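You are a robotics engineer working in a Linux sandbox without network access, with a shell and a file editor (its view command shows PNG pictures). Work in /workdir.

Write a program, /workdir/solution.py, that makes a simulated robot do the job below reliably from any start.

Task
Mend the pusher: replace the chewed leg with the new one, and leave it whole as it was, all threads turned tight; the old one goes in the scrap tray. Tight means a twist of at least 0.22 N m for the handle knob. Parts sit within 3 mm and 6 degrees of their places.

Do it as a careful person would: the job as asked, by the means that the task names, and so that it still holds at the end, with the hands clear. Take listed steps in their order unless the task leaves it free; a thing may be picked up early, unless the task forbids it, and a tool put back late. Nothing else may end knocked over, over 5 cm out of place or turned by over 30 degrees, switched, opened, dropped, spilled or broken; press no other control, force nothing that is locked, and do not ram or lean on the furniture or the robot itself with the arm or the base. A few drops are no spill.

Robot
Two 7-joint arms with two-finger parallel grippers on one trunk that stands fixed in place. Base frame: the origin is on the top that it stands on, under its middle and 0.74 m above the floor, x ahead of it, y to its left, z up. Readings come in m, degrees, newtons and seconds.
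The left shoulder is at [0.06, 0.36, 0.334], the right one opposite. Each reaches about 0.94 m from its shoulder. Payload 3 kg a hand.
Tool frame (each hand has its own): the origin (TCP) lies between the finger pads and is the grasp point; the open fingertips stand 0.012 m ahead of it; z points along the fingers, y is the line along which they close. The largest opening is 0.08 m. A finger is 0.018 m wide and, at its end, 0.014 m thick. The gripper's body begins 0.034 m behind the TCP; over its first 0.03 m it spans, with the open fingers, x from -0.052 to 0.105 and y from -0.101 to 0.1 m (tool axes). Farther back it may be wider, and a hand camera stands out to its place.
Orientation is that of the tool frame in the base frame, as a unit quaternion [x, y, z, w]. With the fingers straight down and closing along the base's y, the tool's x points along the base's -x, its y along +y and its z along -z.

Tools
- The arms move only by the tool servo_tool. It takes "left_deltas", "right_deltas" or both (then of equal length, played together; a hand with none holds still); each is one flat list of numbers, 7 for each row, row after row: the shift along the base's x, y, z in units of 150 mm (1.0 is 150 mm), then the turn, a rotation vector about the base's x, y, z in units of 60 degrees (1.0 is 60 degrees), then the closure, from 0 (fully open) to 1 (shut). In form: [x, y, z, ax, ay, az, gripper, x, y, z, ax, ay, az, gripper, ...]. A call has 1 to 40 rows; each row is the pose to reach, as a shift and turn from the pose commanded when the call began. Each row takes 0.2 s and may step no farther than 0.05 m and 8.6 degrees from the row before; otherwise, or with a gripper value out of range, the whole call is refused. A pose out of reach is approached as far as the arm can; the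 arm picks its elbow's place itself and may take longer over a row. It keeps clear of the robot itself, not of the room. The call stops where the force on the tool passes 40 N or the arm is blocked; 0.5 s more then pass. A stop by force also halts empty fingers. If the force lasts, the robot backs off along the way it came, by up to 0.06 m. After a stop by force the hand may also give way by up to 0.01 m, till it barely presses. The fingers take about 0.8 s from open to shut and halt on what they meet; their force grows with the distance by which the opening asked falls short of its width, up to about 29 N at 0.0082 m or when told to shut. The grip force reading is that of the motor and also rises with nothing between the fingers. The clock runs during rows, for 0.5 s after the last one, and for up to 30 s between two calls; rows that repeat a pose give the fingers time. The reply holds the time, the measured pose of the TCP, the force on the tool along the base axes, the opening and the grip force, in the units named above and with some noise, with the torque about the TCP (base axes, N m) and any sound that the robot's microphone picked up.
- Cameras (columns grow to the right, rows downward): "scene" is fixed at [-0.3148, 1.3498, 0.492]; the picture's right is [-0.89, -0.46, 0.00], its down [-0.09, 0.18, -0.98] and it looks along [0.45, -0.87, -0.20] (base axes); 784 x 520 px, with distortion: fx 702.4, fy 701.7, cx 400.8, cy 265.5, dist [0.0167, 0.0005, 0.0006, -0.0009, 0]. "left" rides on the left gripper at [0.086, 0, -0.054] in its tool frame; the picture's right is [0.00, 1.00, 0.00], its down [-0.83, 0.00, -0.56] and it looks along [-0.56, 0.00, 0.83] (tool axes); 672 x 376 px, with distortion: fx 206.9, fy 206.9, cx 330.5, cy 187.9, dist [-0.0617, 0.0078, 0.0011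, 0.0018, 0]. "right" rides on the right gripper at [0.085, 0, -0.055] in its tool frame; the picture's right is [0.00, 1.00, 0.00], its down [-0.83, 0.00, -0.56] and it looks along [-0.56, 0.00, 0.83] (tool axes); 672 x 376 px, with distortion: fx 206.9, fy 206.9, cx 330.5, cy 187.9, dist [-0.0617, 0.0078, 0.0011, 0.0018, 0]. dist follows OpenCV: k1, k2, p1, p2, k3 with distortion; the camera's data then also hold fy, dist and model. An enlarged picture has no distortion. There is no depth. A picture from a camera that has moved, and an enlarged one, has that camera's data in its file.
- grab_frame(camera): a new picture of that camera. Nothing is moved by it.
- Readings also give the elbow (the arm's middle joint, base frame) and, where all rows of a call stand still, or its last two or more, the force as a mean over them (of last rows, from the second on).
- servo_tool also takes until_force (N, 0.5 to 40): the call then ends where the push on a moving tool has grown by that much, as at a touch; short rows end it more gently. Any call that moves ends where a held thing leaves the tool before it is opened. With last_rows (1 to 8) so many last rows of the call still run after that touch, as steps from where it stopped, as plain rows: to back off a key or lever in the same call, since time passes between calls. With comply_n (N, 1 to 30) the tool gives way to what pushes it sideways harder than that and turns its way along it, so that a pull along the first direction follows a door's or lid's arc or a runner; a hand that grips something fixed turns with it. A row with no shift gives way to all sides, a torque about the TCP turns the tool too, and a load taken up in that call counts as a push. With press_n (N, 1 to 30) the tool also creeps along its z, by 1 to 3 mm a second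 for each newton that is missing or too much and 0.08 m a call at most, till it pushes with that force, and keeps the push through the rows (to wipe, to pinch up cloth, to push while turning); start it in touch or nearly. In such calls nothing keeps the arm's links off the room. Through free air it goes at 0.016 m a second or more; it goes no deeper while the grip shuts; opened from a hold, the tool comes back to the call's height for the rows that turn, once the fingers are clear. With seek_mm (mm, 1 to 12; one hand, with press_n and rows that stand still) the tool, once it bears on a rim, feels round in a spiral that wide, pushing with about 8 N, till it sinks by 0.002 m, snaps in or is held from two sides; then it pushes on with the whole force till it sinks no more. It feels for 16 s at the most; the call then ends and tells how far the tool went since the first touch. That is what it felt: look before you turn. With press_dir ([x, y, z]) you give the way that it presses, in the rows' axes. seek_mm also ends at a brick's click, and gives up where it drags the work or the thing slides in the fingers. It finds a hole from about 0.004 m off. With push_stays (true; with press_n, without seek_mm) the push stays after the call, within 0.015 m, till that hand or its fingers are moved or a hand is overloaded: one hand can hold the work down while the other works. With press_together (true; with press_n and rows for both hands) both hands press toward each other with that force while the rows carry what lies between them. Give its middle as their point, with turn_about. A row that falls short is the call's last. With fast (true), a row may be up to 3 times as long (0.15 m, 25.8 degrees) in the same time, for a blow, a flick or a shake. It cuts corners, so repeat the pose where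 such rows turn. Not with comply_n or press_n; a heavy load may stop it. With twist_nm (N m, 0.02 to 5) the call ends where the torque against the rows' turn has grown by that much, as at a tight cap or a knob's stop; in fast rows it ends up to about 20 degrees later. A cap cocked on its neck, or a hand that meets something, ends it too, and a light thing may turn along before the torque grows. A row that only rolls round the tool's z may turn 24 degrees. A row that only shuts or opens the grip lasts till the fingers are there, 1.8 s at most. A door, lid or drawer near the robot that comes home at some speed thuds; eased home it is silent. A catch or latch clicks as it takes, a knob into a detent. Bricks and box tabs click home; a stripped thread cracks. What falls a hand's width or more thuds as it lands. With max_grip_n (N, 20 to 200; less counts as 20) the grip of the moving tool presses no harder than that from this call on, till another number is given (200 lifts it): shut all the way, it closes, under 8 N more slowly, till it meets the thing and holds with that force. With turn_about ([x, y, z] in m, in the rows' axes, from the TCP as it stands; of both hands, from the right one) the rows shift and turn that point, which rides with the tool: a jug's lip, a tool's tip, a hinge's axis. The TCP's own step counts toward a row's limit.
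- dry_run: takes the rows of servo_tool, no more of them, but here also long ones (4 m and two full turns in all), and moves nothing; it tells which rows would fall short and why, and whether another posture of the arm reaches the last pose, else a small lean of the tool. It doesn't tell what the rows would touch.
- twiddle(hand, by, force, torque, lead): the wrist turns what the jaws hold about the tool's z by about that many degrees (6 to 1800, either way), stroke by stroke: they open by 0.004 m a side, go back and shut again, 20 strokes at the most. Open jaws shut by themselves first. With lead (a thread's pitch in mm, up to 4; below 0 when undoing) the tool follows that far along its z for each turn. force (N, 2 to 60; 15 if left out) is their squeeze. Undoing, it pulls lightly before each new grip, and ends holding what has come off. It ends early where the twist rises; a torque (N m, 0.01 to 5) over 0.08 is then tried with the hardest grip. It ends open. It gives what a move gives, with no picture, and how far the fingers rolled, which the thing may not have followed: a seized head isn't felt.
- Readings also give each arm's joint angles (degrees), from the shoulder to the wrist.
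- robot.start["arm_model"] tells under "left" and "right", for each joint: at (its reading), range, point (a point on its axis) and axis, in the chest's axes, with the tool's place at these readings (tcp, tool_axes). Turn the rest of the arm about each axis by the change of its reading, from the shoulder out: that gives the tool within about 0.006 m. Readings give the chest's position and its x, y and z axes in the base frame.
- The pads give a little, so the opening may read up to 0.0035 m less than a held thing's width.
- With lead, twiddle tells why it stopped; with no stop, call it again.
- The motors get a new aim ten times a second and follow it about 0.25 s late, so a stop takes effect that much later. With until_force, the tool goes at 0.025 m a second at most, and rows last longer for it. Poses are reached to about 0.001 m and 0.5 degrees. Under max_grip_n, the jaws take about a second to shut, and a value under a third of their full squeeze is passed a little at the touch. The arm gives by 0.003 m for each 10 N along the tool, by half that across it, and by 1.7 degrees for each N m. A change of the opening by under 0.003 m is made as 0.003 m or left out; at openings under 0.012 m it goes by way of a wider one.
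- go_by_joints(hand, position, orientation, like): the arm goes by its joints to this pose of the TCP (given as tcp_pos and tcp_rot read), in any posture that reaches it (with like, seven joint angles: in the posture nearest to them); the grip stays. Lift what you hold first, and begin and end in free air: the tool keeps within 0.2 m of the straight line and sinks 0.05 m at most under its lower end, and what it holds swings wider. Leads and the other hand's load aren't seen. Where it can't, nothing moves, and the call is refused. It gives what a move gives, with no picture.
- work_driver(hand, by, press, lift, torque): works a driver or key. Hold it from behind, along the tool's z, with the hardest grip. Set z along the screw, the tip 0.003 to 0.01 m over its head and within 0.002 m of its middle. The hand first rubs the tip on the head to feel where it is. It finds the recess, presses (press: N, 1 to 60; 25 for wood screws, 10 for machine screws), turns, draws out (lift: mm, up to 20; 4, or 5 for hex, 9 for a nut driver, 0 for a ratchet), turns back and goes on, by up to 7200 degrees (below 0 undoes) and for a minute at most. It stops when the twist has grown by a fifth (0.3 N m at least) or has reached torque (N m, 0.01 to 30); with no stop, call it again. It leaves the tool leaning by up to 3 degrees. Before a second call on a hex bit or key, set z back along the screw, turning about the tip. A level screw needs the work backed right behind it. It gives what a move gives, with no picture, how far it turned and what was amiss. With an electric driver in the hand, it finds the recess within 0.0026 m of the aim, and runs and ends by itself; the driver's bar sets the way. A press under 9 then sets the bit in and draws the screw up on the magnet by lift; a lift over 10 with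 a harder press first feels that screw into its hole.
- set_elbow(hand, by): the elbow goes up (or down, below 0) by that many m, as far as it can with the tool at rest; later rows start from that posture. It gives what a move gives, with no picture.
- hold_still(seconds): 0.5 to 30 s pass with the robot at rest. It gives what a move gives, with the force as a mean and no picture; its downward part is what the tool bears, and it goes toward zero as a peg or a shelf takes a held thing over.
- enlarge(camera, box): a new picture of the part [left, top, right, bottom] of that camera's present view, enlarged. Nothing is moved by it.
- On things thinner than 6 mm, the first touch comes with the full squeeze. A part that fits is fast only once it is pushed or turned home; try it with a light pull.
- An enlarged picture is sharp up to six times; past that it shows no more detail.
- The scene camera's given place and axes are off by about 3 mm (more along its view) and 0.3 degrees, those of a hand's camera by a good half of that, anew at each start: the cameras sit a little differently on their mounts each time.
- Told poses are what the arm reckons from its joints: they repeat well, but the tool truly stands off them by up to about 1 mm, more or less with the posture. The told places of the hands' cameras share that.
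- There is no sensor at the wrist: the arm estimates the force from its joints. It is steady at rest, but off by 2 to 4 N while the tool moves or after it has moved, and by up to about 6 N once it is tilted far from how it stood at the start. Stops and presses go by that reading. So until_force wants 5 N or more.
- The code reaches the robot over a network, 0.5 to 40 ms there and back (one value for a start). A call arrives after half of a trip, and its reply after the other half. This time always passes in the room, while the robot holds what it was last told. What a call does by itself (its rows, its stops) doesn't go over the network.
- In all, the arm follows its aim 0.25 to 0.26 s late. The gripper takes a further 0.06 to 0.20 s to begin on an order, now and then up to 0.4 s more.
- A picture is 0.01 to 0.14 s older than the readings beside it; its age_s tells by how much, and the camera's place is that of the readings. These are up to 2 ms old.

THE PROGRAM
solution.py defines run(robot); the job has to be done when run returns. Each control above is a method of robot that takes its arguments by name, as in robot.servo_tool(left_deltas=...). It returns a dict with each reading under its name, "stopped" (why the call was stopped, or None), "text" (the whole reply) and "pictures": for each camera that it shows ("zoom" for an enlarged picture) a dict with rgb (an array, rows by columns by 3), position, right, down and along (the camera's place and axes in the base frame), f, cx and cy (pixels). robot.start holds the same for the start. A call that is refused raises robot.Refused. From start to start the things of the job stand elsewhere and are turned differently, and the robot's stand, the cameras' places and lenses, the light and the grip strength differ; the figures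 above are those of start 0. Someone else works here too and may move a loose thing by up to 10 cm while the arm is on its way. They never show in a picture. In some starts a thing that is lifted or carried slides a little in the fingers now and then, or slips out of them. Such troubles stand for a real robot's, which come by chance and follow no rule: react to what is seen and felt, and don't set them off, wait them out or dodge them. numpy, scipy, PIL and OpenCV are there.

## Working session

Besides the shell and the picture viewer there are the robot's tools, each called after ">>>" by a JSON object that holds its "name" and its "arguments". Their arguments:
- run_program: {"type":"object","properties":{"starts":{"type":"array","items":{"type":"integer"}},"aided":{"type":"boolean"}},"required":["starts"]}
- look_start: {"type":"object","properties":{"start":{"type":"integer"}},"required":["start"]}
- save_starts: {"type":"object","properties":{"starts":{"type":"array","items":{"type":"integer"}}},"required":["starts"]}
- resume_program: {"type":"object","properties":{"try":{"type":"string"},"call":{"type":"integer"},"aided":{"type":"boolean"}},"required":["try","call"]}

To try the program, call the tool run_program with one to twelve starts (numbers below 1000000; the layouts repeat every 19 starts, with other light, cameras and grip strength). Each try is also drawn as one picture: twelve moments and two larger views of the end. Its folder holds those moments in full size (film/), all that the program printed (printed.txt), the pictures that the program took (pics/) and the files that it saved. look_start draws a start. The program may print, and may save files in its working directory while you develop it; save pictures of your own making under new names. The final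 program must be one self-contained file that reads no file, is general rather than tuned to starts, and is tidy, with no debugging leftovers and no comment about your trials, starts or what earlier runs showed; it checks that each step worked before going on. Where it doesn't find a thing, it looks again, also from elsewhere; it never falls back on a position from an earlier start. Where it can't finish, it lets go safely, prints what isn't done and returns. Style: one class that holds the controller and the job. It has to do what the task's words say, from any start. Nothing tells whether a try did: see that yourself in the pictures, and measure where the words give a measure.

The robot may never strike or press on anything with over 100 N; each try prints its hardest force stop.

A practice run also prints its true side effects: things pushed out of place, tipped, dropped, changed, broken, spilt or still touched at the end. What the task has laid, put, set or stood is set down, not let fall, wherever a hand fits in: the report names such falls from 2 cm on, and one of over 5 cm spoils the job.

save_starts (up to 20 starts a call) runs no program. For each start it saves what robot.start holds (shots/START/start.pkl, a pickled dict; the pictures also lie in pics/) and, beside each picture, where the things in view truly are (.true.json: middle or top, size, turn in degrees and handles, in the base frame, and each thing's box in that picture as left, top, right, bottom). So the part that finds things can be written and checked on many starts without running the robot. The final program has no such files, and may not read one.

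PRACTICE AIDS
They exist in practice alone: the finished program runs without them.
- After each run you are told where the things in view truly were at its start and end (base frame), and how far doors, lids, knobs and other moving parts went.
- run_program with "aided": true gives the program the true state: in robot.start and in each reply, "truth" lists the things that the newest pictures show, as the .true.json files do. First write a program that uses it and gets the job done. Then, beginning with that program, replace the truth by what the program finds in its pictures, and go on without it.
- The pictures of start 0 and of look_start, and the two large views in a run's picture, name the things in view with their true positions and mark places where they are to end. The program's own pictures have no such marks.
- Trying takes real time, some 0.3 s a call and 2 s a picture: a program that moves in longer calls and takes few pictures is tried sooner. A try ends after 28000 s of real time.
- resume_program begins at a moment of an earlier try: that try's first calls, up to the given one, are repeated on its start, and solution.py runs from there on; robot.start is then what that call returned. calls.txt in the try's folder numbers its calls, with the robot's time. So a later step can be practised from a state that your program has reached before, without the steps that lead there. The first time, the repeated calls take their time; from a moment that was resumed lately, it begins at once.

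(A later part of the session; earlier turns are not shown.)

>>> {"name": "run_program", "arguments": {"starts": [210,211,212,213,214,215,216,217,218,219,220,221], "aided": true}}

```text
start 210: the program ran to its end; ended at 1001 s after 721 calls; force stops 0; side effects: none; picture: runs/059_start210/film.png
truly, at the start (base frame, m): pusher sole middle [0.229, 0.21, 0.039], turned -91.0 degrees; leg middle [0.013, -0.114, 0.022], turned 10.0 degrees; leg middle [0.246, 0.21, 0.022], turned 89.0 degrees; riser middle [0.229, 0.21, 0.041], turned -91.0 degrees; pusher handle middle [0.229, 0.21, 0.092], turned -91.0 degrees; handle knob middle [0.231, 0.307, 0.076], turned -91.0 degrees; handle knob middle [0.226, 0.111, 0.076], turned -91.0 degrees; chewed leg middle [0.211, 0.21, 0.022], turned -91.0 degrees; scrap top [0.312, -0.176, 0.004], turned -98.0 degrees; pusher leaflet middle [0.51, 0.03, 0.133], turned -90.0 degrees; clamp knob middle [0.35, 0.452, 0.013], turned -70.0 degrees; feather middle [0.258, 0.468, 0.008], turned -90.0 degrees; clamp knob middle [0.35, 0.527, 0.013], turned -90.0 degrees; feather middle [0.259, 0.516, 0.008], turned -93.0 degrees; feather middle [0.258, 0.561, 0.008], turned -89.0 degrees; feather middle [0.175, 0.467, 0.008], turned -88.0 degrees
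truly, at the end (base frame, m): pusher sole middle [0.229, 0.209, 0.039], turned -91.0 degrees; leg middle [0.211, 0.21, 0.022], turned -91.0 degrees; leg middle [0.246, 0.209, 0.022], turned 89.0 degrees; riser middle [0.229, 0.209, 0.041], turned -92.0 degrees; pusher handle middle [0.229, 0.209, 0.092], turned -92.0 degrees; handle knob middle [0.231, 0.308, 0.076], turned 148.0 degrees; handle knob middle [0.226, 0.112, 0.076], turned 129.0 degrees; chewed leg middle [0.314, -0.176, 0.026], turned 82.0 degrees; scrap top [0.312, -0.176, 0.004], turned -98.0 degrees; feather board leaflet middle [0.543, 0.82, 0.133], turned -90.0 degrees; spacer middle [0.345, 0.655, 0.014], turned -90.0 degrees; spacer middle [0.345, 0.595, 0.014], turned -90.0 degrees
Trying to fit the riser: the riser is not on the pusher
The pusher is mended.

start 211: the program ran to its end; ended at 926 s after 651 calls; force stops 0; side effects: none; picture: runs/059_start211/film.png
truly, at the start (base frame, m): pusher sole middle [0.226, 0.037, 0.039], turned -34.0 degrees; leg middle [0.219, -0.221, 0.022], turned -13.0 degrees; leg middle [0.236, 0.052, 0.022], turned 146.0 degrees; riser middle [0.226, 0.037, 0.041], turned -34.0 degrees; pusher handle middle [0.226, 0.037, 0.092], turned -34.0 degrees; handle knob middle [0.146, 0.092, 0.076], turned -34.0 degrees; handle knob middle [0.308, -0.018, 0.076], turned -34.0 degrees; chewed leg middle [0.216, 0.023, 0.022], turned -34.0 degrees; scrap top [0.405, -0.17, 0.004], turned -90.0 degrees; pusher leaflet middle [0.571, 0.06, 0.133], turned -89.0 degrees; scrap tray middle [0.405, -0.17, 0.015], turned -90.0 degrees; clamp knob middle [0.4, 0.402, 0.013], turned -70.0 degrees
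truly, at the end (base frame, m): pusher sole middle [0.231, 0.045, 0.039], turned -29.0 degrees; leg middle [0.223, 0.029, 0.022], turned -29.0 degrees; leg middle [0.24, 0.06, 0.022], turned 151.0 degrees; riser middle [0.232, 0.045, 0.041], turned -29.0 degrees; pusher handle middle [0.232, 0.045, 0.092], turned -29.0 degrees; handle knob middle [0.145, 0.092, 0.076], turned -143.0 degrees; handle knob middle [0.316, -0.003, 0.076], turned -170.0 degrees; chewed leg middle [0.408, -0.17, 0.026], turned -90.0 degrees; scrap top [0.405, -0.17, 0.004], turned -90.0 degrees; feather middle [0.308, 0.605, 0.008], turned -88.0 degrees; feather middle [0.226, 0.607, 0.008], turned -93.0 degrees; feather board leaflet middle [0.594, 0.77, 0.133], turned -90.0 degrees; spacer middle [0.395, 0.605, 0.014], turned -90.0 degrees
The pusher is mended.

start 212: the program ran to its end; ended at 967 s after 683 calls; force stops 0; side effects: none; picture: runs/059_start212/film.png
truly, at the start (base frame, m): pusher sole middle [0.172, -0.029, 0.039], turned -106.0 degrees; leg middle [0.358, -0.132, 0.022], turned -83.0 degrees; leg middle [0.189, -0.034, 0.022], turned 74.0 degrees; riser middle [0.172, -0.029, 0.041], turned -106.0 degrees; pusher handle middle [0.172, -0.029, 0.092], turned -106.0 degrees; handle knob middle [0.199, 0.064, 0.076], turned -106.0 degrees; handle knob middle [0.144, -0.124, 0.076], turned -106.0 degrees; chewed leg middle [0.155, -0.024, 0.022], turned -106.0 degrees; scrap top [0.406, 0.144, 0.004], turned 54.0 degrees; pusher leaflet middle [0.634, 0.05, 0.133], turned -90.0 degrees; scrap tray middle [0.406, 0.144, 0.015], turned 54.0 degrees; clamp knob middle [0.45, 0.402, 0.013], turned -70.0 degrees; feather middle [0.358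, 0.418, 0.008], turned -90.0 degrees; clamp knob middle [0.45, 0.477, 0.013], turned -90.0 degrees; feather middle [0.359, 0.466, 0.008], turned -93.0 degrees; feather middle [0.275, 0.417, 0.008], turned -88.0 degrees
truly, at the end (base frame, m): pusher sole middle [0.174, -0.032, 0.039], turned -101.0 degrees; leg middle [0.156, -0.028, 0.022], turned -102.0 degrees; leg middle [0.191, -0.035, 0.022], turned 78.0 degrees; riser middle [0.173, -0.032, 0.041], turned -101.0 degrees; pusher handle middle [0.173, -0.032, 0.092], turned -101.0 degrees; handle knob middle [0.192, 0.064, 0.076], turned 175.0 degrees; handle knob middle [0.154, -0.127, 0.076], turned 123.0 degrees; chewed leg middle [0.407, 0.145, 0.026], turned 54.0 degrees; scrap top [0.406, 0.144, 0.004], turned 54.0 degrees; feather middle [0.276, 0.607, 0.008], turned -93.0 degrees; feather middle [0.358, 0.605, 0.008], turned -88.0 degrees
Trying to fit the first knob: the fingers missed the first knob
The pusher is mended.

start 213: the program ran to its end; ended at 934 s after 680 calls; force stops 0; side effects: none; picture: runs/059_start213/film.png
truly, at the start (base frame, m): pusher sole middle [0.25, 0.14, 0.039], turned -39.0 degrees; leg middle [0.264, -0.063, 0.022], turned -166.0 degrees; leg middle [0.261, 0.154, 0.022], turned 141.0 degrees; riser middle [0.25, 0.14, 0.041], turned -39.0 degrees; pusher handle middle [0.25, 0.14, 0.092], turned -39.0 degrees; handle knob middle [0.174, 0.201, 0.076], turned -39.0 degrees; handle knob middle [0.327, 0.079, 0.076], turned -39.0 degrees; scrap top [0.455, -0.17, 0.004], turned -90.0 degrees; pusher leaflet middle [0.617, 0.0, 0.133], turned -91.0 degrees; clamp knob middle [0.45, 0.402, 0.013], turned -70.0 degrees; clamp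 knob middle [0.45, 0.477, 0.013], turned -90.0 degrees; spacer middle [0.445, 0.545, 0.014], turned -90.0 degrees; feather middle [0.358, 0.418, 0.008], turned -90.0 degrees; feather middle [0.359, 0.466, 0.008], turned -93.0 degrees; scrap tray middle [0.455, -0.17, 0.015], turned -90.0 degrees; spacer middle [0.445, 0.605, 0.014], turned -90.0 degrees
truly, at the end (base frame, m): pusher sole middle [0.251, 0.141, 0.039], turned -39.0 degrees; leg middle [0.24, 0.127, 0.022], turned -39.0 degrees; leg middle [0.262, 0.155, 0.022], turned 141.0 degrees; riser middle [0.251, 0.141, 0.041], turned -39.0 degrees; pusher handle middle [0.25, 0.14, 0.092], turned -39.0 degrees; handle knob middle [0.173, 0.203, 0.076], turned 178.0 degrees; handle knob middle [0.326, 0.08, 0.076], turned -179.0 degrees; chewed leg middle [0.457, -0.169, 0.026], turned -90.0 degrees; scrap top [0.455, -0.17, 0.004], turned -90.0 degrees; feather middle [0.276, 0.607, 0.008], turned -93.0 degrees; feather middle [0.358, 0.605, 0.008], turned -88.0 degrees
The pusher is mended.

start 214: the program ran to its end; ended at 999 s after 686 calls; force stops 0; side effects: none; picture: runs/059_start214/film.png
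truly, at the start (base frame, m): pusher sole middle [0.317, 0.103, 0.039], turned -161.0 degrees; leg middle [0.17, -0.181, 0.022], turned -176.0 degrees; leg middle [0.323, 0.086, 0.022], turned 19.0 degrees; riser middle [0.317, 0.103, 0.041], turned -161.0 degrees; pusher handle middle [0.317, 0.103, 0.092], turned -161.0 degrees; handle knob middle [0.409, 0.135, 0.076], turned -161.0 degrees; handle knob middle [0.224, 0.071, 0.076], turned -161.0 degrees; chewed leg middle [0.312, 0.12, 0.022], turned -161.0 degrees; scrap top [0.455, -0.17, 0.004], turned -90.0 degrees; pusher leaflet middle [0.614, 0.093, 0.133], turned -89.0 degrees; clamp knob middle [0.45, 0.402, 0.013], turned -70.0 degrees; scrap tray middle [0.455, -0.17, 0.015], turned -90.0 degrees; clamp knob middle [0.45, 0.477, 0.013], turned -90.0 degrees; spacer middle [0.445, 0.545, 0.014], turned -90.0 degrees; feather middle [0.358, 0.418, 0.008], turned -90.0 degrees; feather middle [0.359, 0.466, 0.008], turned -93.0 degrees
truly, at the end (base frame, m): pusher sole middle [0.316, 0.101, 0.039], turned -155.0 degrees; leg middle [0.308, 0.118, 0.022], turned -155.0 degrees; leg middle [0.323, 0.085, 0.022], turned 25.0 degrees; riser middle [0.316, 0.101, 0.041], turned -155.0 degrees; pusher handle middle [0.315, 0.101, 0.092], turned -155.0 degrees; handle knob middle [0.405, 0.143, 0.076], turned 56.0 degrees; handle knob middle [0.227, 0.059, 0.076], turned -88.0 degrees; chewed leg middle [0.457, -0.17, 0.026], turned -90.0 degrees; scrap top [0.455, -0.17, 0.004], turned -90.0 degrees; feather middle [0.276, 0.607, 0.008], turned -93.0 degrees; feather middle [0.358, 0.605, 0.008], turned -88.0 degrees
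Trying to fit the riser: the riser slipped out of the fingers
The pusher is mended.

start 215: the program ran to its end; ended at 943 s after 653 calls; force stops 0; side effects: none; picture: runs/059_start215/film.png
truly, at the start (base frame, m): pusher sole middle [0.425, 0.211, 0.039], turned -120.0 degrees; leg middle [0.307, -0.243, 0.022], turned -87.0 degrees; leg middle [0.44, 0.202, 0.022], turned 60.0 degrees; riser middle [0.425, 0.211, 0.041], turned -120.0 degrees; pusher handle middle [0.425, 0.211, 0.092], turned -120.0 degrees; handle knob middle [0.474, 0.295, 0.076], turned -120.0 degrees; handle knob middle [0.376, 0.125, 0.076], turned -120.0 degrees; chewed leg middle [0.41, 0.22, 0.022], turned -120.0 degrees; scrap top [0.455, -0.12, 0.004], turned -90.0 degrees; clamp knob middle [0.45, 0.452, 0.013], turned -70.0 degrees; pusher leaflet middle [0.624, 0.095, 0.133], turned -89.0 degrees; clamp knob middle [0.45, 0.527, 0.013], turned -90.0 degrees; feather middle [0.358, 0.468, 0.008], turned -90.0 degrees; feather middle [0.359, 0.516, 0.008], turned -93.0 degrees; spacer middle [0.445, 0.595, 0.014], turned -90.0 degrees; feather middle [0.358, 0.561, 0.008], turned -89.0 degrees
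truly, at the end (base frame, m): pusher sole middle [0.428, 0.209, 0.039], turned -118.0 degrees; leg middle [0.413, 0.217, 0.022], turned -117.0 degrees; leg middle [0.444, 0.201, 0.022], turned 63.0 degrees; riser middle [0.429, 0.209, 0.041], turned -118.0 degrees; pusher handle middle [0.428, 0.21, 0.092], turned -118.0 degrees; handle knob middle [0.474, 0.297, 0.076], turned 97.0 degrees; handle knob middle [0.383, 0.123, 0.076], turned 101.0 degrees; chewed leg middle [0.457, -0.12, 0.026], turned -90.0 degrees; scrap top [0.455, -0.12, 0.004], turned -90.0 degrees; feather middle [0.276, 0.657, 0.008], turned -93.0 degrees; feather middle [0.358, 0.655, 0.008], turned -88.0 degrees; feather middle [0.275, 0.609, 0.008], turned -90.0 degrees; feather middle [0.359, 0.609, 0.008], turned -92.0 degrees; spacer middle [0.445, 0.655, 0.014], turned -90.0 degrees
The pusher is mended.

start 216: the program ran to its end; ended at 885 s after 655 calls; force stops 0; side effects: none; picture: runs/059_start216/film.png
truly, at the start (base frame, m): pusher sole middle [0.243, -0.064, 0.039], turned -124.0 degrees; leg middle [0.368, -0.287, 0.022], turned -142.0 degrees; leg middle [0.257, -0.074, 0.022], turned 56.0 degrees; riser middle [0.243, -0.064, 0.041], turned -124.0 degrees; pusher handle middle [0.243, -0.064, 0.092], turned -124.0 degrees; handle knob middle [0.297, 0.016, 0.076], turned -124.0 degrees; handle knob middle [0.187, -0.145, 0.076], turned -124.0 degrees; chewed leg middle [0.228, -0.054, 0.022], turned -124.0 degrees; scrap top [0.452, -0.008, 0.004], turned 88.0 degrees; pusher leaflet middle [0.624, 0.04, 0.133], turned -89.0 degrees; scrap tray middle [0.452, -0.008, 0.015], turned 88.0 degrees; clamp knob middle [0.45, 0.402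, 0.013], turned -70.0 degrees
truly, at the end (base frame, m): pusher sole middle [0.247, -0.066, 0.039], turned -121.0 degrees; leg middle [0.231, -0.057, 0.022], turned -121.0 degrees; leg middle [0.262, -0.075, 0.022], turned 59.0 degrees; riser middle [0.247, -0.066, 0.041], turned -121.0 degrees; pusher handle middle [0.247, -0.066, 0.092], turned -121.0 degrees; handle knob middle [0.296, 0.019, 0.076], turned 124.0 degrees; handle knob middle [0.197, -0.15, 0.076], turned 104.0 degrees; chewed leg middle [0.452, -0.009, 0.026], turned -92.0 degrees; scrap top [0.452, -0.008, 0.004], turned 88.0 degrees; feather middle [0.276, 0.607, 0.008], turned -93.0 degrees; feather middle [0.358, 0.605, 0.008], turned -88.0 degrees
The pusher is mended.

start 217: the program ran to its end; ended at 909 s after 653 calls; force stops 0; side effects: none; picture: runs/059_start217/film.png
truly, at the start (base frame, m): pusher sole middle [0.336, 0.096, 0.039], turned -52.0 degrees; leg middle [0.275, -0.233, 0.022], turned -96.0 degrees; leg middle [0.349, 0.107, 0.022], turned 128.0 degrees; riser middle [0.336, 0.096, 0.041], turned -52.0 degrees; pusher handle middle [0.336, 0.096, 0.092], turned -52.0 degrees; handle knob middle [0.275, 0.172, 0.076], turned -52.0 degrees; handle knob middle [0.397, 0.019, 0.076], turned -52.0 degrees; chewed leg middle [0.322, 0.085, 0.022], turned -52.0 degrees; scrap top [0.405, -0.22, 0.004], turned -90.0 degrees; pusher leaflet middle [0.566, 0.003, 0.133], turned -88.0 degrees; scrap tray middle [0.405, -0.22, 0.015], turned -90.0 degrees; clamp knob middle [0.4, 0.352, 0.013], turned -70.0 degrees; clamp knob middle [0.4, 0.427, 0.013], turned -90.0 degrees; spacer middle [0.395, 0.495, 0.014], turned -90.0 degrees; feather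 middle [0.308, 0.368, 0.008], turned -90.0 degrees; spacer middle [0.395, 0.555, 0.014], turned -90.0 degrees
truly, at the end (base frame, m): pusher sole middle [0.334, 0.098, 0.039], turned -47.0 degrees; leg middle [0.321, 0.086, 0.022], turned -47.0 degrees; leg middle [0.347, 0.11, 0.022], turned 133.0 degrees; riser middle [0.335, 0.098, 0.041], turned -47.0 degrees; pusher handle middle [0.335, 0.098, 0.092], turned -47.0 degrees; handle knob middle [0.266, 0.169, 0.076], turned -168.0 degrees; handle knob middle [0.401, 0.027, 0.076], turned 56.0 degrees; chewed leg middle [0.407, -0.22, 0.026], turned -90.0 degrees; scrap top [0.405, -0.22, 0.004], turned -90.0 degrees; feather board leaflet middle [0.593, 0.72, 0.133], turned -90.0 degrees
The pusher is mended.

start 218: the program ran to its end; ended at 1018 s after 733 calls; force stops 0; side effects: none; picture: runs/059_start218/film.png
truly, at the start (base frame, m): pusher sole middle [0.13, -0.163, 0.039], turned -68.0 degrees; leg middle [0.274, -0.21, 0.022], turned 101.0 degrees; leg middle [0.147, -0.157, 0.022], turned 112.0 degrees; riser middle [0.13, -0.163, 0.041], turned -68.0 degrees; pusher handle middle [0.13, -0.163, 0.092], turned -68.0 degrees; handle knob middle [0.093, -0.073, 0.076], turned -68.0 degrees; handle knob middle [0.168, -0.255, 0.076], turned -68.0 degrees; chewed leg middle [0.114, -0.17, 0.022], turned -68.0 degrees; scrap top [0.282, 0.029, 0.004], turned 172.0 degrees; pusher leaflet middle [0.534, 0.1, 0.133], turned -90.0 degrees; scrap tray middle [0.282, 0.029, 0.015], turned 172.0 degrees
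truly, at the end (base frame, m): pusher sole middle [0.131, -0.163, 0.039], turned -67.0 degrees; leg middle [0.115, -0.169, 0.022], turned -67.0 degrees; leg middle [0.147, -0.156, 0.022], turned 113.0 degrees; riser middle [0.131, -0.163, 0.041], turned -68.0 degrees; pusher handle middle [0.131, -0.163, 0.092], turned -68.0 degrees; handle knob middle [0.092, -0.072, 0.076], turned 143.0 degrees; handle knob middle [0.168, -0.254, 0.076], turned -149.0 degrees; chewed leg middle [0.283, 0.027, 0.026], turned -7.0 degrees; scrap top [0.282, 0.029, 0.004], turned 172.0 degrees; feather board leaflet middle [0.543, 0.82, 0.133], turned -90.0 degrees; spacer middle [0.345, 0.655, 0.014], turned -90.0 degrees; feather middle [0.258, 0.655, 0.008], turned -88.0 degrees; feather middle [0.176, 0.657, 0.008], turned -93.0 degrees; feather middle [0.259, 0.609, 0.008], turned -92.0 degrees; spacer middle [0.345, 0.595, 0.014], turned -90.0 degrees; feather middle [0.175, 0.609, 0.008], turned -90.0 degrees
Trying to fit the riser: the fingers missed the riser
The pusher is mended.

start 219: the program ran to its end; ended at 1122 s after 745 calls; force stops 0; side effects: none; picture: runs/059_start219/film.png
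truly, at the start (base frame, m): pusher sole middle [0.227, 0.073, 0.039], turned -117.0 degrees; leg middle [0.193, -0.094, 0.022], turned 173.0 degrees; leg middle [0.243, 0.065, 0.022], turned 63.0 degrees; riser middle [0.227, 0.073, 0.041], turned -117.0 degrees; pusher handle middle [0.227, 0.073, 0.092], turned -117.0 degrees; handle knob middle [0.272, 0.16, 0.076], turned -117.0 degrees; handle knob middle [0.182, -0.015, 0.076], turned -117.0 degrees; chewed leg middle [0.212, 0.081, 0.022], turned -117.0 degrees; scrap top [0.301, -0.27, 0.004], turned -166.0 degrees; pusher leaflet middle [0.562, 0.125, 0.133], turned -94.0 degrees; scrap tray middle [0.301, -0.27, 0.015], turned -166.0 degrees; clamp knob middle [0.45, 0.402, 0.013], turned -70.0 degrees; feather middle [0.358, 0.418, 0.008], turned -90.0 degrees; clamp knob middle [0.45, 0.477, 0.013], turned -90.0 degrees
truly, at the end (base frame, m): leg middle [0.219, 0.072, 0.022], turned -110.0 degrees; riser middle [0.235, 0.065, 0.041], turned -110.0 degrees; pusher handle middle [0.235, 0.065, 0.092], turned -110.0 degrees; handle knob middle [0.268, 0.158, 0.076], turned 159.0 degrees; handle knob middle [0.203, -0.026, 0.076], turned 104.0 degrees; chewed leg middle [0.3, -0.269, 0.026], turned -167.0 degrees; scrap top [0.301, -0.27, 0.004], turned -166.0 degrees
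Trying to take the first knob off: the first knob slipped out of the fingers
The pusher is mended.

start 220: the program ran to its end; ended at 1012 s after 708 calls; force stops 0; side effects: none; picture: runs/059_start220/film.png
truly, at the start (base frame, m): pusher sole middle [0.217, 0.07, 0.039], turned -164.0 degrees; leg middle [0.23, -0.182, 0.022], turned -37.0 degrees; leg middle [0.222, 0.053, 0.022], turned 16.0 degrees; riser middle [0.217, 0.07, 0.041], turned -164.0 degrees; pusher handle middle [0.217, 0.07, 0.092], turned -164.0 degrees; handle knob middle [0.311, 0.096, 0.076], turned -164.0 degrees; handle knob middle [0.122, 0.043, 0.076], turned -164.0 degrees; chewed leg middle [0.213, 0.087, 0.022], turned -164.0 degrees; scrap top [0.405, -0.17, 0.004], turned -90.0 degrees; scrap tray middle [0.405, -0.17, 0.015], turned -90.0 degrees; pusher leaflet middle [0.568, 0.023, 0.133], turned -92.0 degrees; clamp knob middle [0.4, 0.402, 0.013], turned -70.0 degrees; clamp knob middle [0.4, 0.477, 0.013], turned -90.0 degrees; feather middle [0.308, 0.418, 0.008], turned -90.0 degrees; feather middle [0.309, 0.466, 0.008], turned -93.0 degrees; spacer middle [0.395, 0.545, 0.014], turned -90.0 degrees
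truly, at the end (base frame, m): pusher sole middle [0.216, 0.07, 0.039], turned -164.0 degrees; leg middle [0.211, 0.087, 0.022], turned -164.0 degrees; leg middle [0.221, 0.053, 0.022], turned 16.0 degrees; riser middle [0.217, 0.07, 0.041], turned -164.0 degrees; pusher handle middle [0.217, 0.07, 0.092], turned -164.0 degrees; handle knob middle [0.311, 0.098, 0.076], turned 53.0 degrees; handle knob middle [0.123, 0.043, 0.076], turned 15.0 degrees; chewed leg middle [0.407, -0.18, 0.026], turned -90.0 degrees; scrap top [0.405, -0.17, 0.004], turned -90.0 degrees; feather board leaflet middle [0.593, 0.77, 0.133], turned -90.0 degrees
Trying to fit the new leg: the new leg is not where it was
The pusher is mended.

start 221: the program ran to its end; ended at 946 s after 670 calls; force stops 0; side effects: none; picture: runs/059_start221/film.png
truly, at the start (base frame, m): pusher sole middle [0.253, 0.115, 0.039], turned -150.0 degrees; leg middle [0.283, -0.266, 0.022], turned 170.0 degrees; leg middle [0.262, 0.1, 0.022], turned 30.0 degrees; riser middle [0.253, 0.115, 0.041], turned -150.0 degrees; pusher handle middle [0.253, 0.115, 0.092], turned -150.0 degrees; handle knob middle [0.337, 0.164, 0.076], turned -150.0 degrees; handle knob middle [0.168, 0.066, 0.076], turned -150.0 degrees; chewed leg middle [0.244, 0.131, 0.022], turned -150.0 degrees; scrap top [0.271, -0.133, 0.004], turned 4.0 degrees; pusher leaflet middle [0.545, -0.018, 0.133], turned -89.0 degrees; spacer middle [0.395, 0.495, 0.014], turned -90.0 degrees; clamp knob middle [0.4, 0.427, 0.013], turned -90.0 degrees; spacer middle [0.395, 0.555, 0.014], turned -90.0 degrees; clamp knob middle [0.4, 0.352, 0.013], turned -70.0 degrees; feather board leaflet middle [0.594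, 0.72, 0.133], turned -90.0 degrees; feather middle [0.308, 0.461, 0.008], turned -89.0 degrees
truly, at the end (base frame, m): pusher sole middle [0.26, 0.115, 0.039], turned -146.0 degrees; leg middle [0.251, 0.13, 0.022], turned -147.0 degrees; leg middle [0.27, 0.1, 0.022], turned 34.0 degrees; riser middle [0.26, 0.115, 0.041], turned -146.0 degrees; pusher handle middle [0.261, 0.115, 0.092], turned -146.0 degrees; handle knob middle [0.342, 0.17, 0.076], turned 98.0 degrees; handle knob middle [0.179, 0.061, 0.076], turned 67.0 degrees; chewed leg middle [0.27, -0.131, 0.026], turned -177.0 degrees; scrap top [0.271, -0.133, 0.004], turned 4.0 degrees; feather board leaflet middle [0.594, 0.72, 0.133], turned -90.0 degrees
The pusher is mended.
```

```bash
cd /workdir; cat rl.sh; cat src/dev.py | head -100; for s in 210 212 218; do echo == $s; grep -n "Trying" runs/059_start$s/log.txt; done
```

```text
#!/bin/bash
# rl.sh run from to : recovery-level trace
./lg.sh $1 ${2:-0} ${3:-99999} | grep -v "stroke\|fit \|< locate\|> hunt\|firm_turn\|> recover\|scars\|> peek\|> set_down\|> unload\|> retrieve\|> take_fallen\|touch \[" | sed 's/  */ /g; s/ q \[.*//; s/ z \(0\.[0-9][0-9][0-9]\)[0-9]*/ z\1/' | cut -c1-${W:-130}


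# ======== development harness (not part of the final program) ========
import pickle, traceback, time, functools
np.set_printoptions(precision=4, suppress=True, linewidth=200)
TN={"sole":"pusher sole","good leg":"leg","new leg":"leg","old leg":"chewed leg","riser":"riser","handle":"pusher handle","first knob":"handle knob","second knob":"handle knob","tray":"scrap tray"}
TC={"sole":(0,0,0.0385),"good leg":(0,0.005,0.0215),"new leg":(0,0.005,0.0215),"old leg":(0,0.005,0.0215),"riser":(0,0,0.013),"handle":(0,0,0.038),"first knob":(0,0,0.0125),"second knob":(0,0,0.0125),"tray":(0,0,0.015)}
STOP=False
class Spy:
    def __init__(s,robot,log): s._r=robot; s._log=log; s.n=0; s.start=robot.start; s.Refused=robot.Refused; s.truth=None; s.pic=None
    def __getattr__(s,name):
        f=getattr(s._r,name)
        def g(**k):
            s.n+=1
            try: r=f(**k)
            except s._r.Refused as e: s._log('REFUSED',name,e); raise
            if name=='dry_run':
                if 'fall short' in r['text']: s._log('dry:',r['text'][r['text'].find('(row'):][:150])
            elif name in('grab_frame','enlarge'): s.truth=r.get('truth'); s.pic=r['pictures']
            elif r.get('stopped'):
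                h='left' if 'left_deltas' in k else 'right'
                s._log('stop:',r['stopped'][:70],np.array(r[h+'_tcp_pos']),'F',r[h+'_contact_force'],'Tz',r[h+'_ft_torque'][2])
            return r
        return g
class Dev(PusherMender):
    def __init__(s,robot):
        s.out=open('log.txt','w'); s.mv=open('moves.txt','w'); s.depth=0; s.shots=[]
        super().__init__(Spy(robot,s.log))
    def log(s,*a): print('%d %.0fs'%(s.robot.n,s.state['time_s']),' '*s.depth,*a,file=s.out,flush=True)
    def err(s,name,pose):
        T=[t for t in (s.robot.truth or []) if t['name']==TN[name]]
        if not T: return ''
        c=carry(pose,np.array(TC[name])); t=min(T,key=lambda t:np.linalg.norm(t['centre']-c))
        e=(c-t['centre'])@pose[:3,:3]*1000; m=72 if name in KNOBS else 180
        return 'err %.1f %.1f %.1f %.1f tilt %s'%(*e,(heading(pose)-t['yaw']+m/2)%m-m/2,t.get('tilt'))
    def look(s):
        v=super().look(); p=dict(s.robot.pic[s.hand]); p['rgb']=cv2.imencode('.png',np.ascontiguousarray(p['rgb']))[1]
        p.update(call=s.robot.n,hand=s.hand,tool=s.tool(s.hand),gap=s.reading('finger_gap'),mount=s.mount[s.hand],truth=s.robot.truth,poses={n:s.pose(n) for n in s.holder},holder=dict(s.holder),fits=[])
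        s.shots.append(p); return v
    def best_fit(s,views,name,guesses,slack,reaches):
        pose,sup=super().best_fit(views,name,guesses,slack,reaches); o=offset(s.pose(name),pose)
        if slack is FALLEN: return pose,sup
        s.log('fit %s/%s n%d sup %.2f d %.1f %.1f %.1f | %.1f %.1f %.1f'%(name,s.holder[name],len(guesses),sup,*o[:3]*1000,*np.degrees(o[3:])),s.err(name,pose))
        s.shots[-1]['fits'].append((name,pose,sup,slack,s.pose(name),{n:s.pose(n) for n in s.holder},s.group(name)))
        return pose,sup
    def servo(s,poses,openings=None,**o):
        a=s.aim[s.hand]; t0=s.state['time_s']
        try: return super().servo(poses,openings,**o)
        finally:
            t=s.tool(s.hand); e=offset(poses[-1],t); g=poses[-1]
            print('%d %.0fs %s n%d %.1fs'%(s.robot.n,s.state['time_s'],s.hand[0],len(poses),s.state['time_s']-t0),'to',g[:3,3],'%.1f'%heading(g),'err',np.round(e[:3]*1000,1),np.round(np.degrees(e[3:]),1),'gap',s.reading('finger_gap'),'F',s.reading('contact_force'),'Tz',s.reading('ft_torque')[2],'q',np.round(s.reading('joint angles')).astype(int),o,s.state['stopped'] or '',file=s.mv,flush=True)
            if np.linalg.norm(e[:3])>0.004 and not o: print(s.state['text'][:600],file=s.mv,flush=True)
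    def stroke(s,knob,facing,sense):
        u=s.unwound[knob]; r=super().stroke(knob,facing,sense)
        p=s.shots[-1]; f=p['fits'][-1]; o=offset(f[5]['sole']@SEATS[knob],f[1])
        s.log('< stroke %s u %.0f rise %.1f (%.1f) yaw %.1f turned %.0f %s gap %s'%(knob,u,o[2]*1000,u/288,np.degrees(o[5])%72,s.unwound[knob]-u,r,s.reading('finger_gap')))
        return r
    def locate(s,views,name,radius):
        ok=super().locate(views,name,radius); p=s.pose(name); s.shots[-1]['located']=(name,p,ok)
        s.log('located',name,ok,'at',np.round(1000*carry(np.linalg.inv(s.pose('sole'))@p,np.array(TC[name]))),'yaw %.0f tilt %.0f'%(wrap(heading(p)-heading(s.pose('sole'))),tilt(p)),s.err(name,p)); return ok
    def see_tipping(s,name,a,b):
        l=s.local[name]; r=super().see_tipping(name,a,b); T=[t for t in (s.robot.truth or []) if t['name']==TN[name]]
        s.tip='%.1f/%.1f/%s'%(np.degrees(offset(l,s.local[name])[4]),np.degrees(s.pose(name)[2,0]),'%.1f'%np.degrees((np.ptp(T[0]['foot_top_z'])-T[0]['size'][2])/0.24) if T else '')
        s.log('tipping',s.tip); return r
    def recover(s):
        if STOP: raise ValueError('stop at first setback')
        super().recover()
    def save(s,tag):
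        pickle.dump({k:getattr(s,k) for k in ('aim','opening','mount','parked','hand','holder','local','bare','clutter','unwound','taken','width','lost','home')},open('state_%d.pkl'%s.robot.n,'wb'))
def traced(name,args=True,res=False,q=False):
    f=getattr(Dev,name)
    @functools.wraps(f)
    def g(s,*a,**k):
        txt=' '.join(x for x in a if isinstance(x,str))
        if args: s.log('>',name,txt,s.hand[0])
        s.depth+=1
        try: r=f(s,*a,**k)
        except RuntimeError as e:
            if s.depth==1: s.log('SETBACK',e)
            raise
        finally: s.depth-=1
        if res: s.log('<',name,txt,('%s cost %.1f goal %s %.0f'%(s.hand,r.cost,r.goal[:2,3].round(3),heading(r.goal)) if hasattr(r,'cost') else np.round(np.array(r,float),4) if r is not None else None),*(['gap',s.reading('finger_gap'),s.reading('grip_force'),'z',s.tool(s.hand)[2,3],'q',np.round(s.reading('joint angles')).astype(int)] if q else []))
        return r
    setattr(Dev,name,g)
for n in ('survey','calibrate','unscrew','tighten','take_off','hunt','scrap','assemble','make_room','put_back','retrieve','drag','hand_over','take_fallen','overview','peek','unload','recover','insert','pick','set_down'): traced(n)
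for n in ('choose','scars','settled','thread_on','tell_legs_apart','locate','reach_knob'): traced(n,False,True)
for n in ('lower','firm_turn','close_in'): traced(n,False,True,True)
MENDER=Dev
def run(robot):
    m=MENDER(robot); t=time.process_time()
    try: m.mend()
    except Exception: m.log(traceback.format_exc()); print('FAILED',traceback.format_exc()[-300:])
    m.log('end cpu %.0f'%(time.process_time()-t)); m.save('end')
    pickle.dump(m.shots,open('log.pkl','wb'))
== 210
== 212
== 218
```

```bash
cd /workdir && cat lg.sh; for s in 210 212 218; do echo == $s; grep -n -B22 -A22 "> recover" runs/059_start$s/log.txt | cut -c1-150 | sed 's/  */ /g' | head -46; done
```

```text
#!/bin/bash
# lg.sh run from to : trace lines of calls from..to
grep -v "^ \|^Trace\|^$" /workdir/runs/$1/log.txt | awk -v a=${2:-0} -v b=${3:-99999} '$1>=a && $1<=b' | sed 's/ tilt 0$//; s/stopped in row \([0-9]*\) ([a-z]* hand): /r\1 /; s/the force on the tool changed by as[ a-z]*/touch /' | cut -c1-${W:-150}
== 210
256-378 544s fit sole/None n1 sup 0.92 d -0.7 1.7 -0.0 | 0.0 -0.0 0.3 err 1.3 -0.9 -0.8 0.0 tilt 0
257-378 544s fit new leg/sole n1 sup 0.91 d -0.7 -0.0 -0.5 | 0.0 0.5 0.1 err 0.6 -0.5 -1.3 0.1 tilt 0
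258-378 544s > assemble riser r
259-379 544s < choose riser sole right cost 2.6 goal [0.268 0.128] -117
260-379 544s > pick riser r
261-382 546s fit riser/None n1 sup 0.94 d -0.3 -0.1 -0.4 | 0.0 0.0 0.2 err 0.9 -0.9 -0.4 0.5 tilt 0
262-385 550s < close_in riser None gap 0.0296 34.5 z 0.0296 q [ 79 27 0 136 1 17 2]
263-387 551s fit riser/right n1 sup 0.92 d -0.2 -0.1 -1.2 | 0.0 0.1 -0.0 err 0.9 -0.5 -0.4 0.3 tilt 0
264-388 551s < choose riser sole right cost 0.1 goal [0.268 0.128] -117
265-388 551s > insert riser r
266-388 551s > peek sole r
267-391 553s fit riser/right n1 sup 0.89 d 0.1 -0.2 -0.0 | 0.0 -0.0 0.1 err 0.9 -0.8 -1.0 0.0 tilt 0
268-391 553s fit sole/None n1 sup 0.73 d -0.7 0.9 0.1 | 0.0 -0.0 -0.2 err 0.6 -0.1 -0.7 -0.2 tilt 0
269-394 555s fit riser/right n1 sup 0.92 d 0.3 0.3 0.2 | -0.0 0.1 -0.1 err 0.8 -0.8 -0.9 -0.1 tilt 0
270-399 566s tipping 0.0/-0.1/0.0
271-401 567s tipping 0.0/-0.0/0.0
272-403 568s tipping 0.0/0.1/0.2
273-405 572s < lower -0.0011 gap 0.0296 34.5 z 0.057 q [ 74 23 -6 137 6 21 0]
274-405 572s < thread_on riser 1.0
275-408 575s fit sole/None n1 sup 0.87 d -1.3 -0.5 -0.1 | 0.0 -0.0 0.3 err 0.6 -1.0 -0.9 0.1 tilt 0
276-408 575s fit riser/sole n1 sup 0.22 d -0.2 -0.3 -1.6 | 0.0 0.3 -0.1 err 0.0 -0.4 -2.0 -0.0 tilt 0
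277-408 575s SETBACK the riser is not on the pusher
278:408 575s > recover r
279-410 576s > retrieve riser r
280-410 576s > hunt riser r
281-419 589s fit sole/None n1 sup 0.93 d 0.0 0.4 -0.2 | 0.0 -0.1 0.1 err 0.6 -0.5 -1.1 0.1 tilt 0
282-419 589s fit handle/None n1 sup 0.94 d 0.5 -0.8 -0.6 | 0.0 -0.0 -0.1 err 0.5 0.2 -0.6 0.6 tilt 0
283-419 589s fit first knob/None n3 sup 0.96 d -0.2 1.0 0.2 | -0.0 -0.0 -1.4 err 1.4 -0.2 -0.3 1.1 tilt 0
284-419 589s located riser True at [ 0. -0. 41.] yaw -0 tilt 1 err 0.2 0.2 -1.0 -0.0 tilt 0
285-419 589s < locate riser 1.0
286-419 589s < settled riser 1.0
287-419 589s > assemble riser r
288-420 589s fit sole/None n1 sup 0.94 d 0.3 -0.1 -0.1 | -0.0 0.1 0.1 err 0.9 -0.6 -1.1 0.2 tilt 0
289-420 589s fit riser/sole n1 sup 0.88 d 0.5 0.1 -0.7 | 0.0 0.2 0.0 err 1.0 0.4 -1.3 0.2 tilt 0
290-420 589s > assemble handle r
291-421 589s < choose handle sole right cost 2.4 goal [0.269 0.129] -117
292-421 589s > pick handle r
293-424 600s fit handle/None n1 sup 0.95 d 0.4 0.5 0.9 | -0.0 0.0 -0.1 err 0.9 0.7 0.3 0.5 tilt 0
294-427 604s < close_in handle None gap 0.0218 34.0 z 0.0661 q [ 58 52 9 80 -9 49 -112]
295-429 605s fit handle/right n1 sup 0.92 d 0.2 0.5 -0.9 | -0.1 -0.4 -0.1 err -0.2 1.4 -1.2 -0.5 tilt 0
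296-430 605s < choose handle sole right cost 0.3 goal [0.269 0.129] -117
297-430 605s > insert handle r
298-430 605s > peek sole r
299-433 608s fit handle/right n1 sup 0.84 d 0.4 -0.3 0.6 | 0.0 -0.5 0.0 err 0.1 0.2 -0.4 -0.1 tilt 0
300-433 608s fit sole/None n1 sup 0.59 d -0.0 -0.4 0.3 | 0.0 -0.0 -0.3 err 0.9 -1.0 -0.8 -0.1 tilt 0
== 212
348-510 708s fit second knob/sole n3 sup 0.87 d -0.2 -0.3 -0.2 | 0.0 -0.0 -2.2 err 0.9 2.2 0.6 -2.6 tilt 0
349-513 713s stop: stopped in row 14 (left hand): the torque grew by the amount asked; th [ 0.1501 -0.1256 0.0866] F [-0.1, -0.9, 3.3] Tz -0.08
350-514 719s < firm_turn second knob [51.595 1. ] gap 0.0462 0.1 z 0.095 q [ 60 17 18 139 -11 25 -18]
351-514 719s < stroke second knob u 37 rise 1.1 (0.1) yaw 69.6 turned -52 True gap 0.0462
352-516 720s fit sole/None n1 sup 0.61 d 0.5 -1.2 -0.2 | 0.0 0.1 0.5 err -0.3 0.9 -0.7 -0.7 tilt 0
353-516 720s fit second knob/sole n3 sup 0.87 d 0.1 -0.2 -0.3 | -0.0 0.0 1.8 err 0.4 1.2 0.7 1.1 tilt 0
354-519 724s stop: stopped in row 3 (left hand): the torque grew by the amount asked; the [ 0.1493 -0.1251 0.0865] F [0.5, 0.0, 2.9] Tz 0.05
355-520 726s < firm_turn second knob [7.2219 1. ] gap 0.046 0.1 z 0.0946 q [ 66 17 13 139 -9 25 11]
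356-520 726s < stroke second knob u -15 rise 0.6 (-0.1) yaw 19.8 turned -7 True gap 0.046
357-521 726s fit sole/None n1 sup 0.59 d -0.0 -1.0 0.3 | -0.1 -0.1 0.9 err -0.4 -0.1 -0.4 -0.8 tilt 0
358-521 726s fit second knob/sole n3 sup 0.88 d 0.1 0.0 -0.1 | -0.0 0.0 0.4 err 0.4 0.9 1.0 1.1 tilt 0
359-524 731s stop: stopped in row 3 (left hand): the torque grew by the amount asked; the [ 0.1498 -0.1257 0.0863] F [0.7, -1.2, 1.3] Tz 0.03
360-525 733s < firm_turn second knob [3.1866 1. ] gap 0.0462 0.1 z 0.0934 q [ 65 17 14 139 -10 25 10]
361-525 733s < stroke second knob u -22 rise 0.4 (-0.1) yaw 12.9 turned -3 True gap 0.0462
362-526 733s fit sole/None n1 sup 0.57 d -0.0 -2.4 -0.0 | 0.0 -0.0 1.7 err -1.2 0.5 -0.4 -0.1 tilt 0
363-526 733s fit second knob/sole n3 sup 0.91 d 0.0 -0.0 -0.0 | -0.0 0.0 0.2 err 0.4 0.4 1.0 1.8 tilt 0
364-527 734s > assemble first knob l
365-531 742s < choose first knob sole right cost 1.7 goal [0.194 0.067] -128
366-531 742s > pick first knob r
367-534 750s fit first knob/None n3 sup 0.87 d 3.5 5.3 0.3 | 0.0 0.0 -5.1 err -1.8 -4.7 -0.2 -2.9 tilt 0
368-537 754s < close_in first knob None gap 0.0 23.3 z 0.0266 q [ 59 33 6 124 -9 23 -118]
369-537 754s SETBACK the fingers missed the first knob
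370:537 754s > recover r
371-540 757s > retrieve first knob r
372-540 757s > hunt first knob r
373-549 767s fit sole/None n1 sup 0.85 d 0.7 -0.6 -0.0 | 0.1 -0.0 0.2 err -0.6 -0.1 -0.4 0.1 tilt 0
374-549 767s fit tray/None n1 sup 0.87 d -1.4 -0.4 -1.1 | 0.0 0.0 -0.0 err 0.7 -1.3 -1.6 -0.0 tilt 0
375-549 767s located first knob True at [-237. 95. 13.] yaw 165 tilt 2 err 1.4 -0.8 -0.2 0.1 tilt 0
376-549 767s < locate first knob 1.0
377-549 767s < settled first knob 1.0
378-549 767s > assemble first knob r
379-550 767s < choose first knob sole right cost 0.8 goal [0.193 0.066] 32
380-550 767s > pick first knob r
381-553 780s fit first knob/None n3 sup 0.82 d -0.5 -0.1 0.3 | 0.0 -0.0 -1.7 err 1.4 -0.8 -0.2 -1.6 tilt 0
382-556 785s < close_in first knob None gap 0.032 31.8 z 0.026 q [ 61 38 4 115 -5 28 -48]
383-558 786s fit first knob/right n3 sup 0.74 d 1.8 0.7 -0.0 | -0.0 0.0 5.9 err 1.4 0.5 -0.7 4.3 tilt 0
384-559 786s < choose first knob sole right cost 0.7 goal [0.193 0.066] 36
385-559 786s > insert first knob r
386-562 788s fit first knob/right n3 sup 0.80 d -1.0 -1.2 0.8 | 0.0 0.0 -4.1 err 1.1 -0.4 0.7 0.1 tilt 0
387-562 788s fit sole/None n1 sup 0.55 d 0.9 2.2 1.5 | -0.0 -0.0 0.2 err 0.3 2.1 1.1 0.3 tilt 0
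388-565 790s stop: stopped in row 5 (right hand): the force on the tool changed by as muc [0.1937 0.0649 0.0973] F [-1.7, 0.1, 1.7] Tz 0.24
389-565 792s < lower 0.0 gap 0.032 31.9 z 0.0973 q [ 64 10 8 148 -4 22 -40]
390-567 794s > tighten first knob r
391-571 796s fit sole/None n1 sup 0.64 d -0.1 -1.7 -0.5 | -0.1 0.0 -0.8 err 0.5 -0.6 0.6 -0.5 tilt 0
392-571 796s fit first knob/sole n3 sup 0.91 d 0.1 0.1 0.1 | -0.0 0.0 21.2 err 0.3 1.3 1.1 -0.3 tilt 0
== 218
227-332 476s < lower -0.0008 gap 0.0125 36.8 z 0.0472 q [ 55 17 0 151 1 12 -134]
228-335 478s fit old leg/tray n1 sup 0.80 d 1.2 -0.3 -0.1 | 0.0 -0.0 0.3 err -0.2 -0.5 -0.6 -0.0 tilt 0
229-335 478s > assemble new leg l
230-336 478s < choose new leg sole left cost 1.4 goal [ 0.287 -0.088] -5
231-336 478s > pick new leg l
232-339 483s fit new leg/None n2 sup 0.96 d 0.4 0.7 1.9 | 0.0 -0.0 -0.2 err -1.0 0.2 -0.6 0.4 tilt 0
233-342 487s < close_in new leg None gap 0.0125 37.4 z 0.0433 q [ 76 34 -7 117 8 29 -15]
234-344 488s fit new leg/left n1 sup 0.73 d 0.2 0.7 -0.4 | 0.0 0.2 -0.0 err -0.8 0.2 -0.7 -0.6 tilt 1
235-345 488s < choose new leg sole left cost 0.1 goal [ 0.287 -0.088] -5
236-345 488s > insert new leg l
237-348 493s fit new leg/left n1 sup 0.73 d 0.4 -1.1 -0.3 | 0.1 0.1 -0.1 err -0.4 -0.4 -0.7 0.2 tilt 1
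238-348 493s fit sole/None n1 sup 0.66 d -0.0 -0.7 0.5 | 0.0 0.1 0.2 err -1.0 -1.5 -0.1 0.3 tilt 0
239-353 498s stop: stopped in row 6 (left hand): the force on the tool changed by as much [ 0.3083 -0.0887 0.0433] F [-0.6, 0.1, -0.6] Tz 0.1
240-353 500s < lower -0.001 gap 0.0125 36.7 z 0.0433 q [ 48 27 12 133 -15 21 -113]
241-356 502s fit sole/None n1 sup 0.78 d 0.5 0.7 -0.6 | -0.0 -0.0 -0.1 err 0.4 -0.7 -0.7 0.3 tilt 0
242-356 502s fit new leg/sole n1 sup 0.92 d -0.5 -0.1 -1.5 | 0.0 0.4 0.1 err -0.4 -1.3 -2.2 0.4 tilt 0
243-356 502s > assemble riser l
244-360 510s < choose riser sole right cost 2.3 goal [ 0.289 -0.066] -5
245-360 510s > pick riser r
246-363 517s fit riser/None n1 sup 0.84 d 0.5 7.6 -0.1 | -0.0 -0.0 -0.2 err 0.4 -23.5 -0.1 4.6 tilt 0
247-366 521s < close_in riser None gap 0.0 20.2 z 0.0286 q [ 57 35 8 120 -11 26 -101]
248-366 521s SETBACK the fingers missed the riser
249:366 521s > recover r
250-369 524s > retrieve riser r
251-369 524s > hunt riser r
252-378 534s fit sole/None n1 sup 0.83 d 0.1 0.5 -0.2 | -0.0 0.1 0.0 err 0.6 -0.2 -0.9 0.3 tilt 0
253-378 534s fit tray/None n1 sup 0.71 d 1.0 -0.4 -1.2 | 0.0 0.0 -0.8 err 0.9 -2.5 -1.2 -0.2 tilt 0
254-378 534s located riser True at [-45. 316. 14.] yaw -8 tilt 0 err 0.4 0.8 0.2 -0.2 tilt 0
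255-378 534s < locate riser 1.0
256-378 534s < settled riser 0.0
257-378 534s > take_fallen riser r
258-384 549s < close_in riser None gap 0.0299 37.0 z 0.0162 q [ 57 46 12 101 -16 34 -88]
259-386 552s > unload r
260-387 552s < choose riser right cost 2.2 goal [0.3 0.14] -13
261-387 552s > set_down riser r
262-391 557s stop: stopped in row 6 (right hand): the force on the tool changed by as muc [0.3198 0.1357 0.0162] F [1.1, -0.3, -0.6] Tz -0.05
263-391 559s < lower 0.0002 gap 0.0299 36.9 z 0.0162 q [ 49 36 12 122 -17 24 -92]
264-393 561s > hunt riser r
265-402 571s fit sole/None n1 sup 0.79 d -0.3 0.2 0.2 | -0.0 -0.1 0.1 err 0.3 0.0 -0.7 0.4 tilt 0
266-402 571s fit tray/None n1 sup 0.66 d -0.6 0.5 0.6 | -0.0 -0.1 0.4 err 0.3 -2.0 -0.6 0.2 tilt 0
267-402 571s located riser True at [ -6. 206. 13.] yaw -9 tilt 0 err 0.5 -0.1 -0.7 -0.2 tilt 0
268-402 571s < locate riser 1.0
269-402 571s < settled riser 1.0
270-402 571s > assemble riser r
271-403 571s < choose riser sole right cost 1.5 goal [ 0.289 -0.065] -5
```

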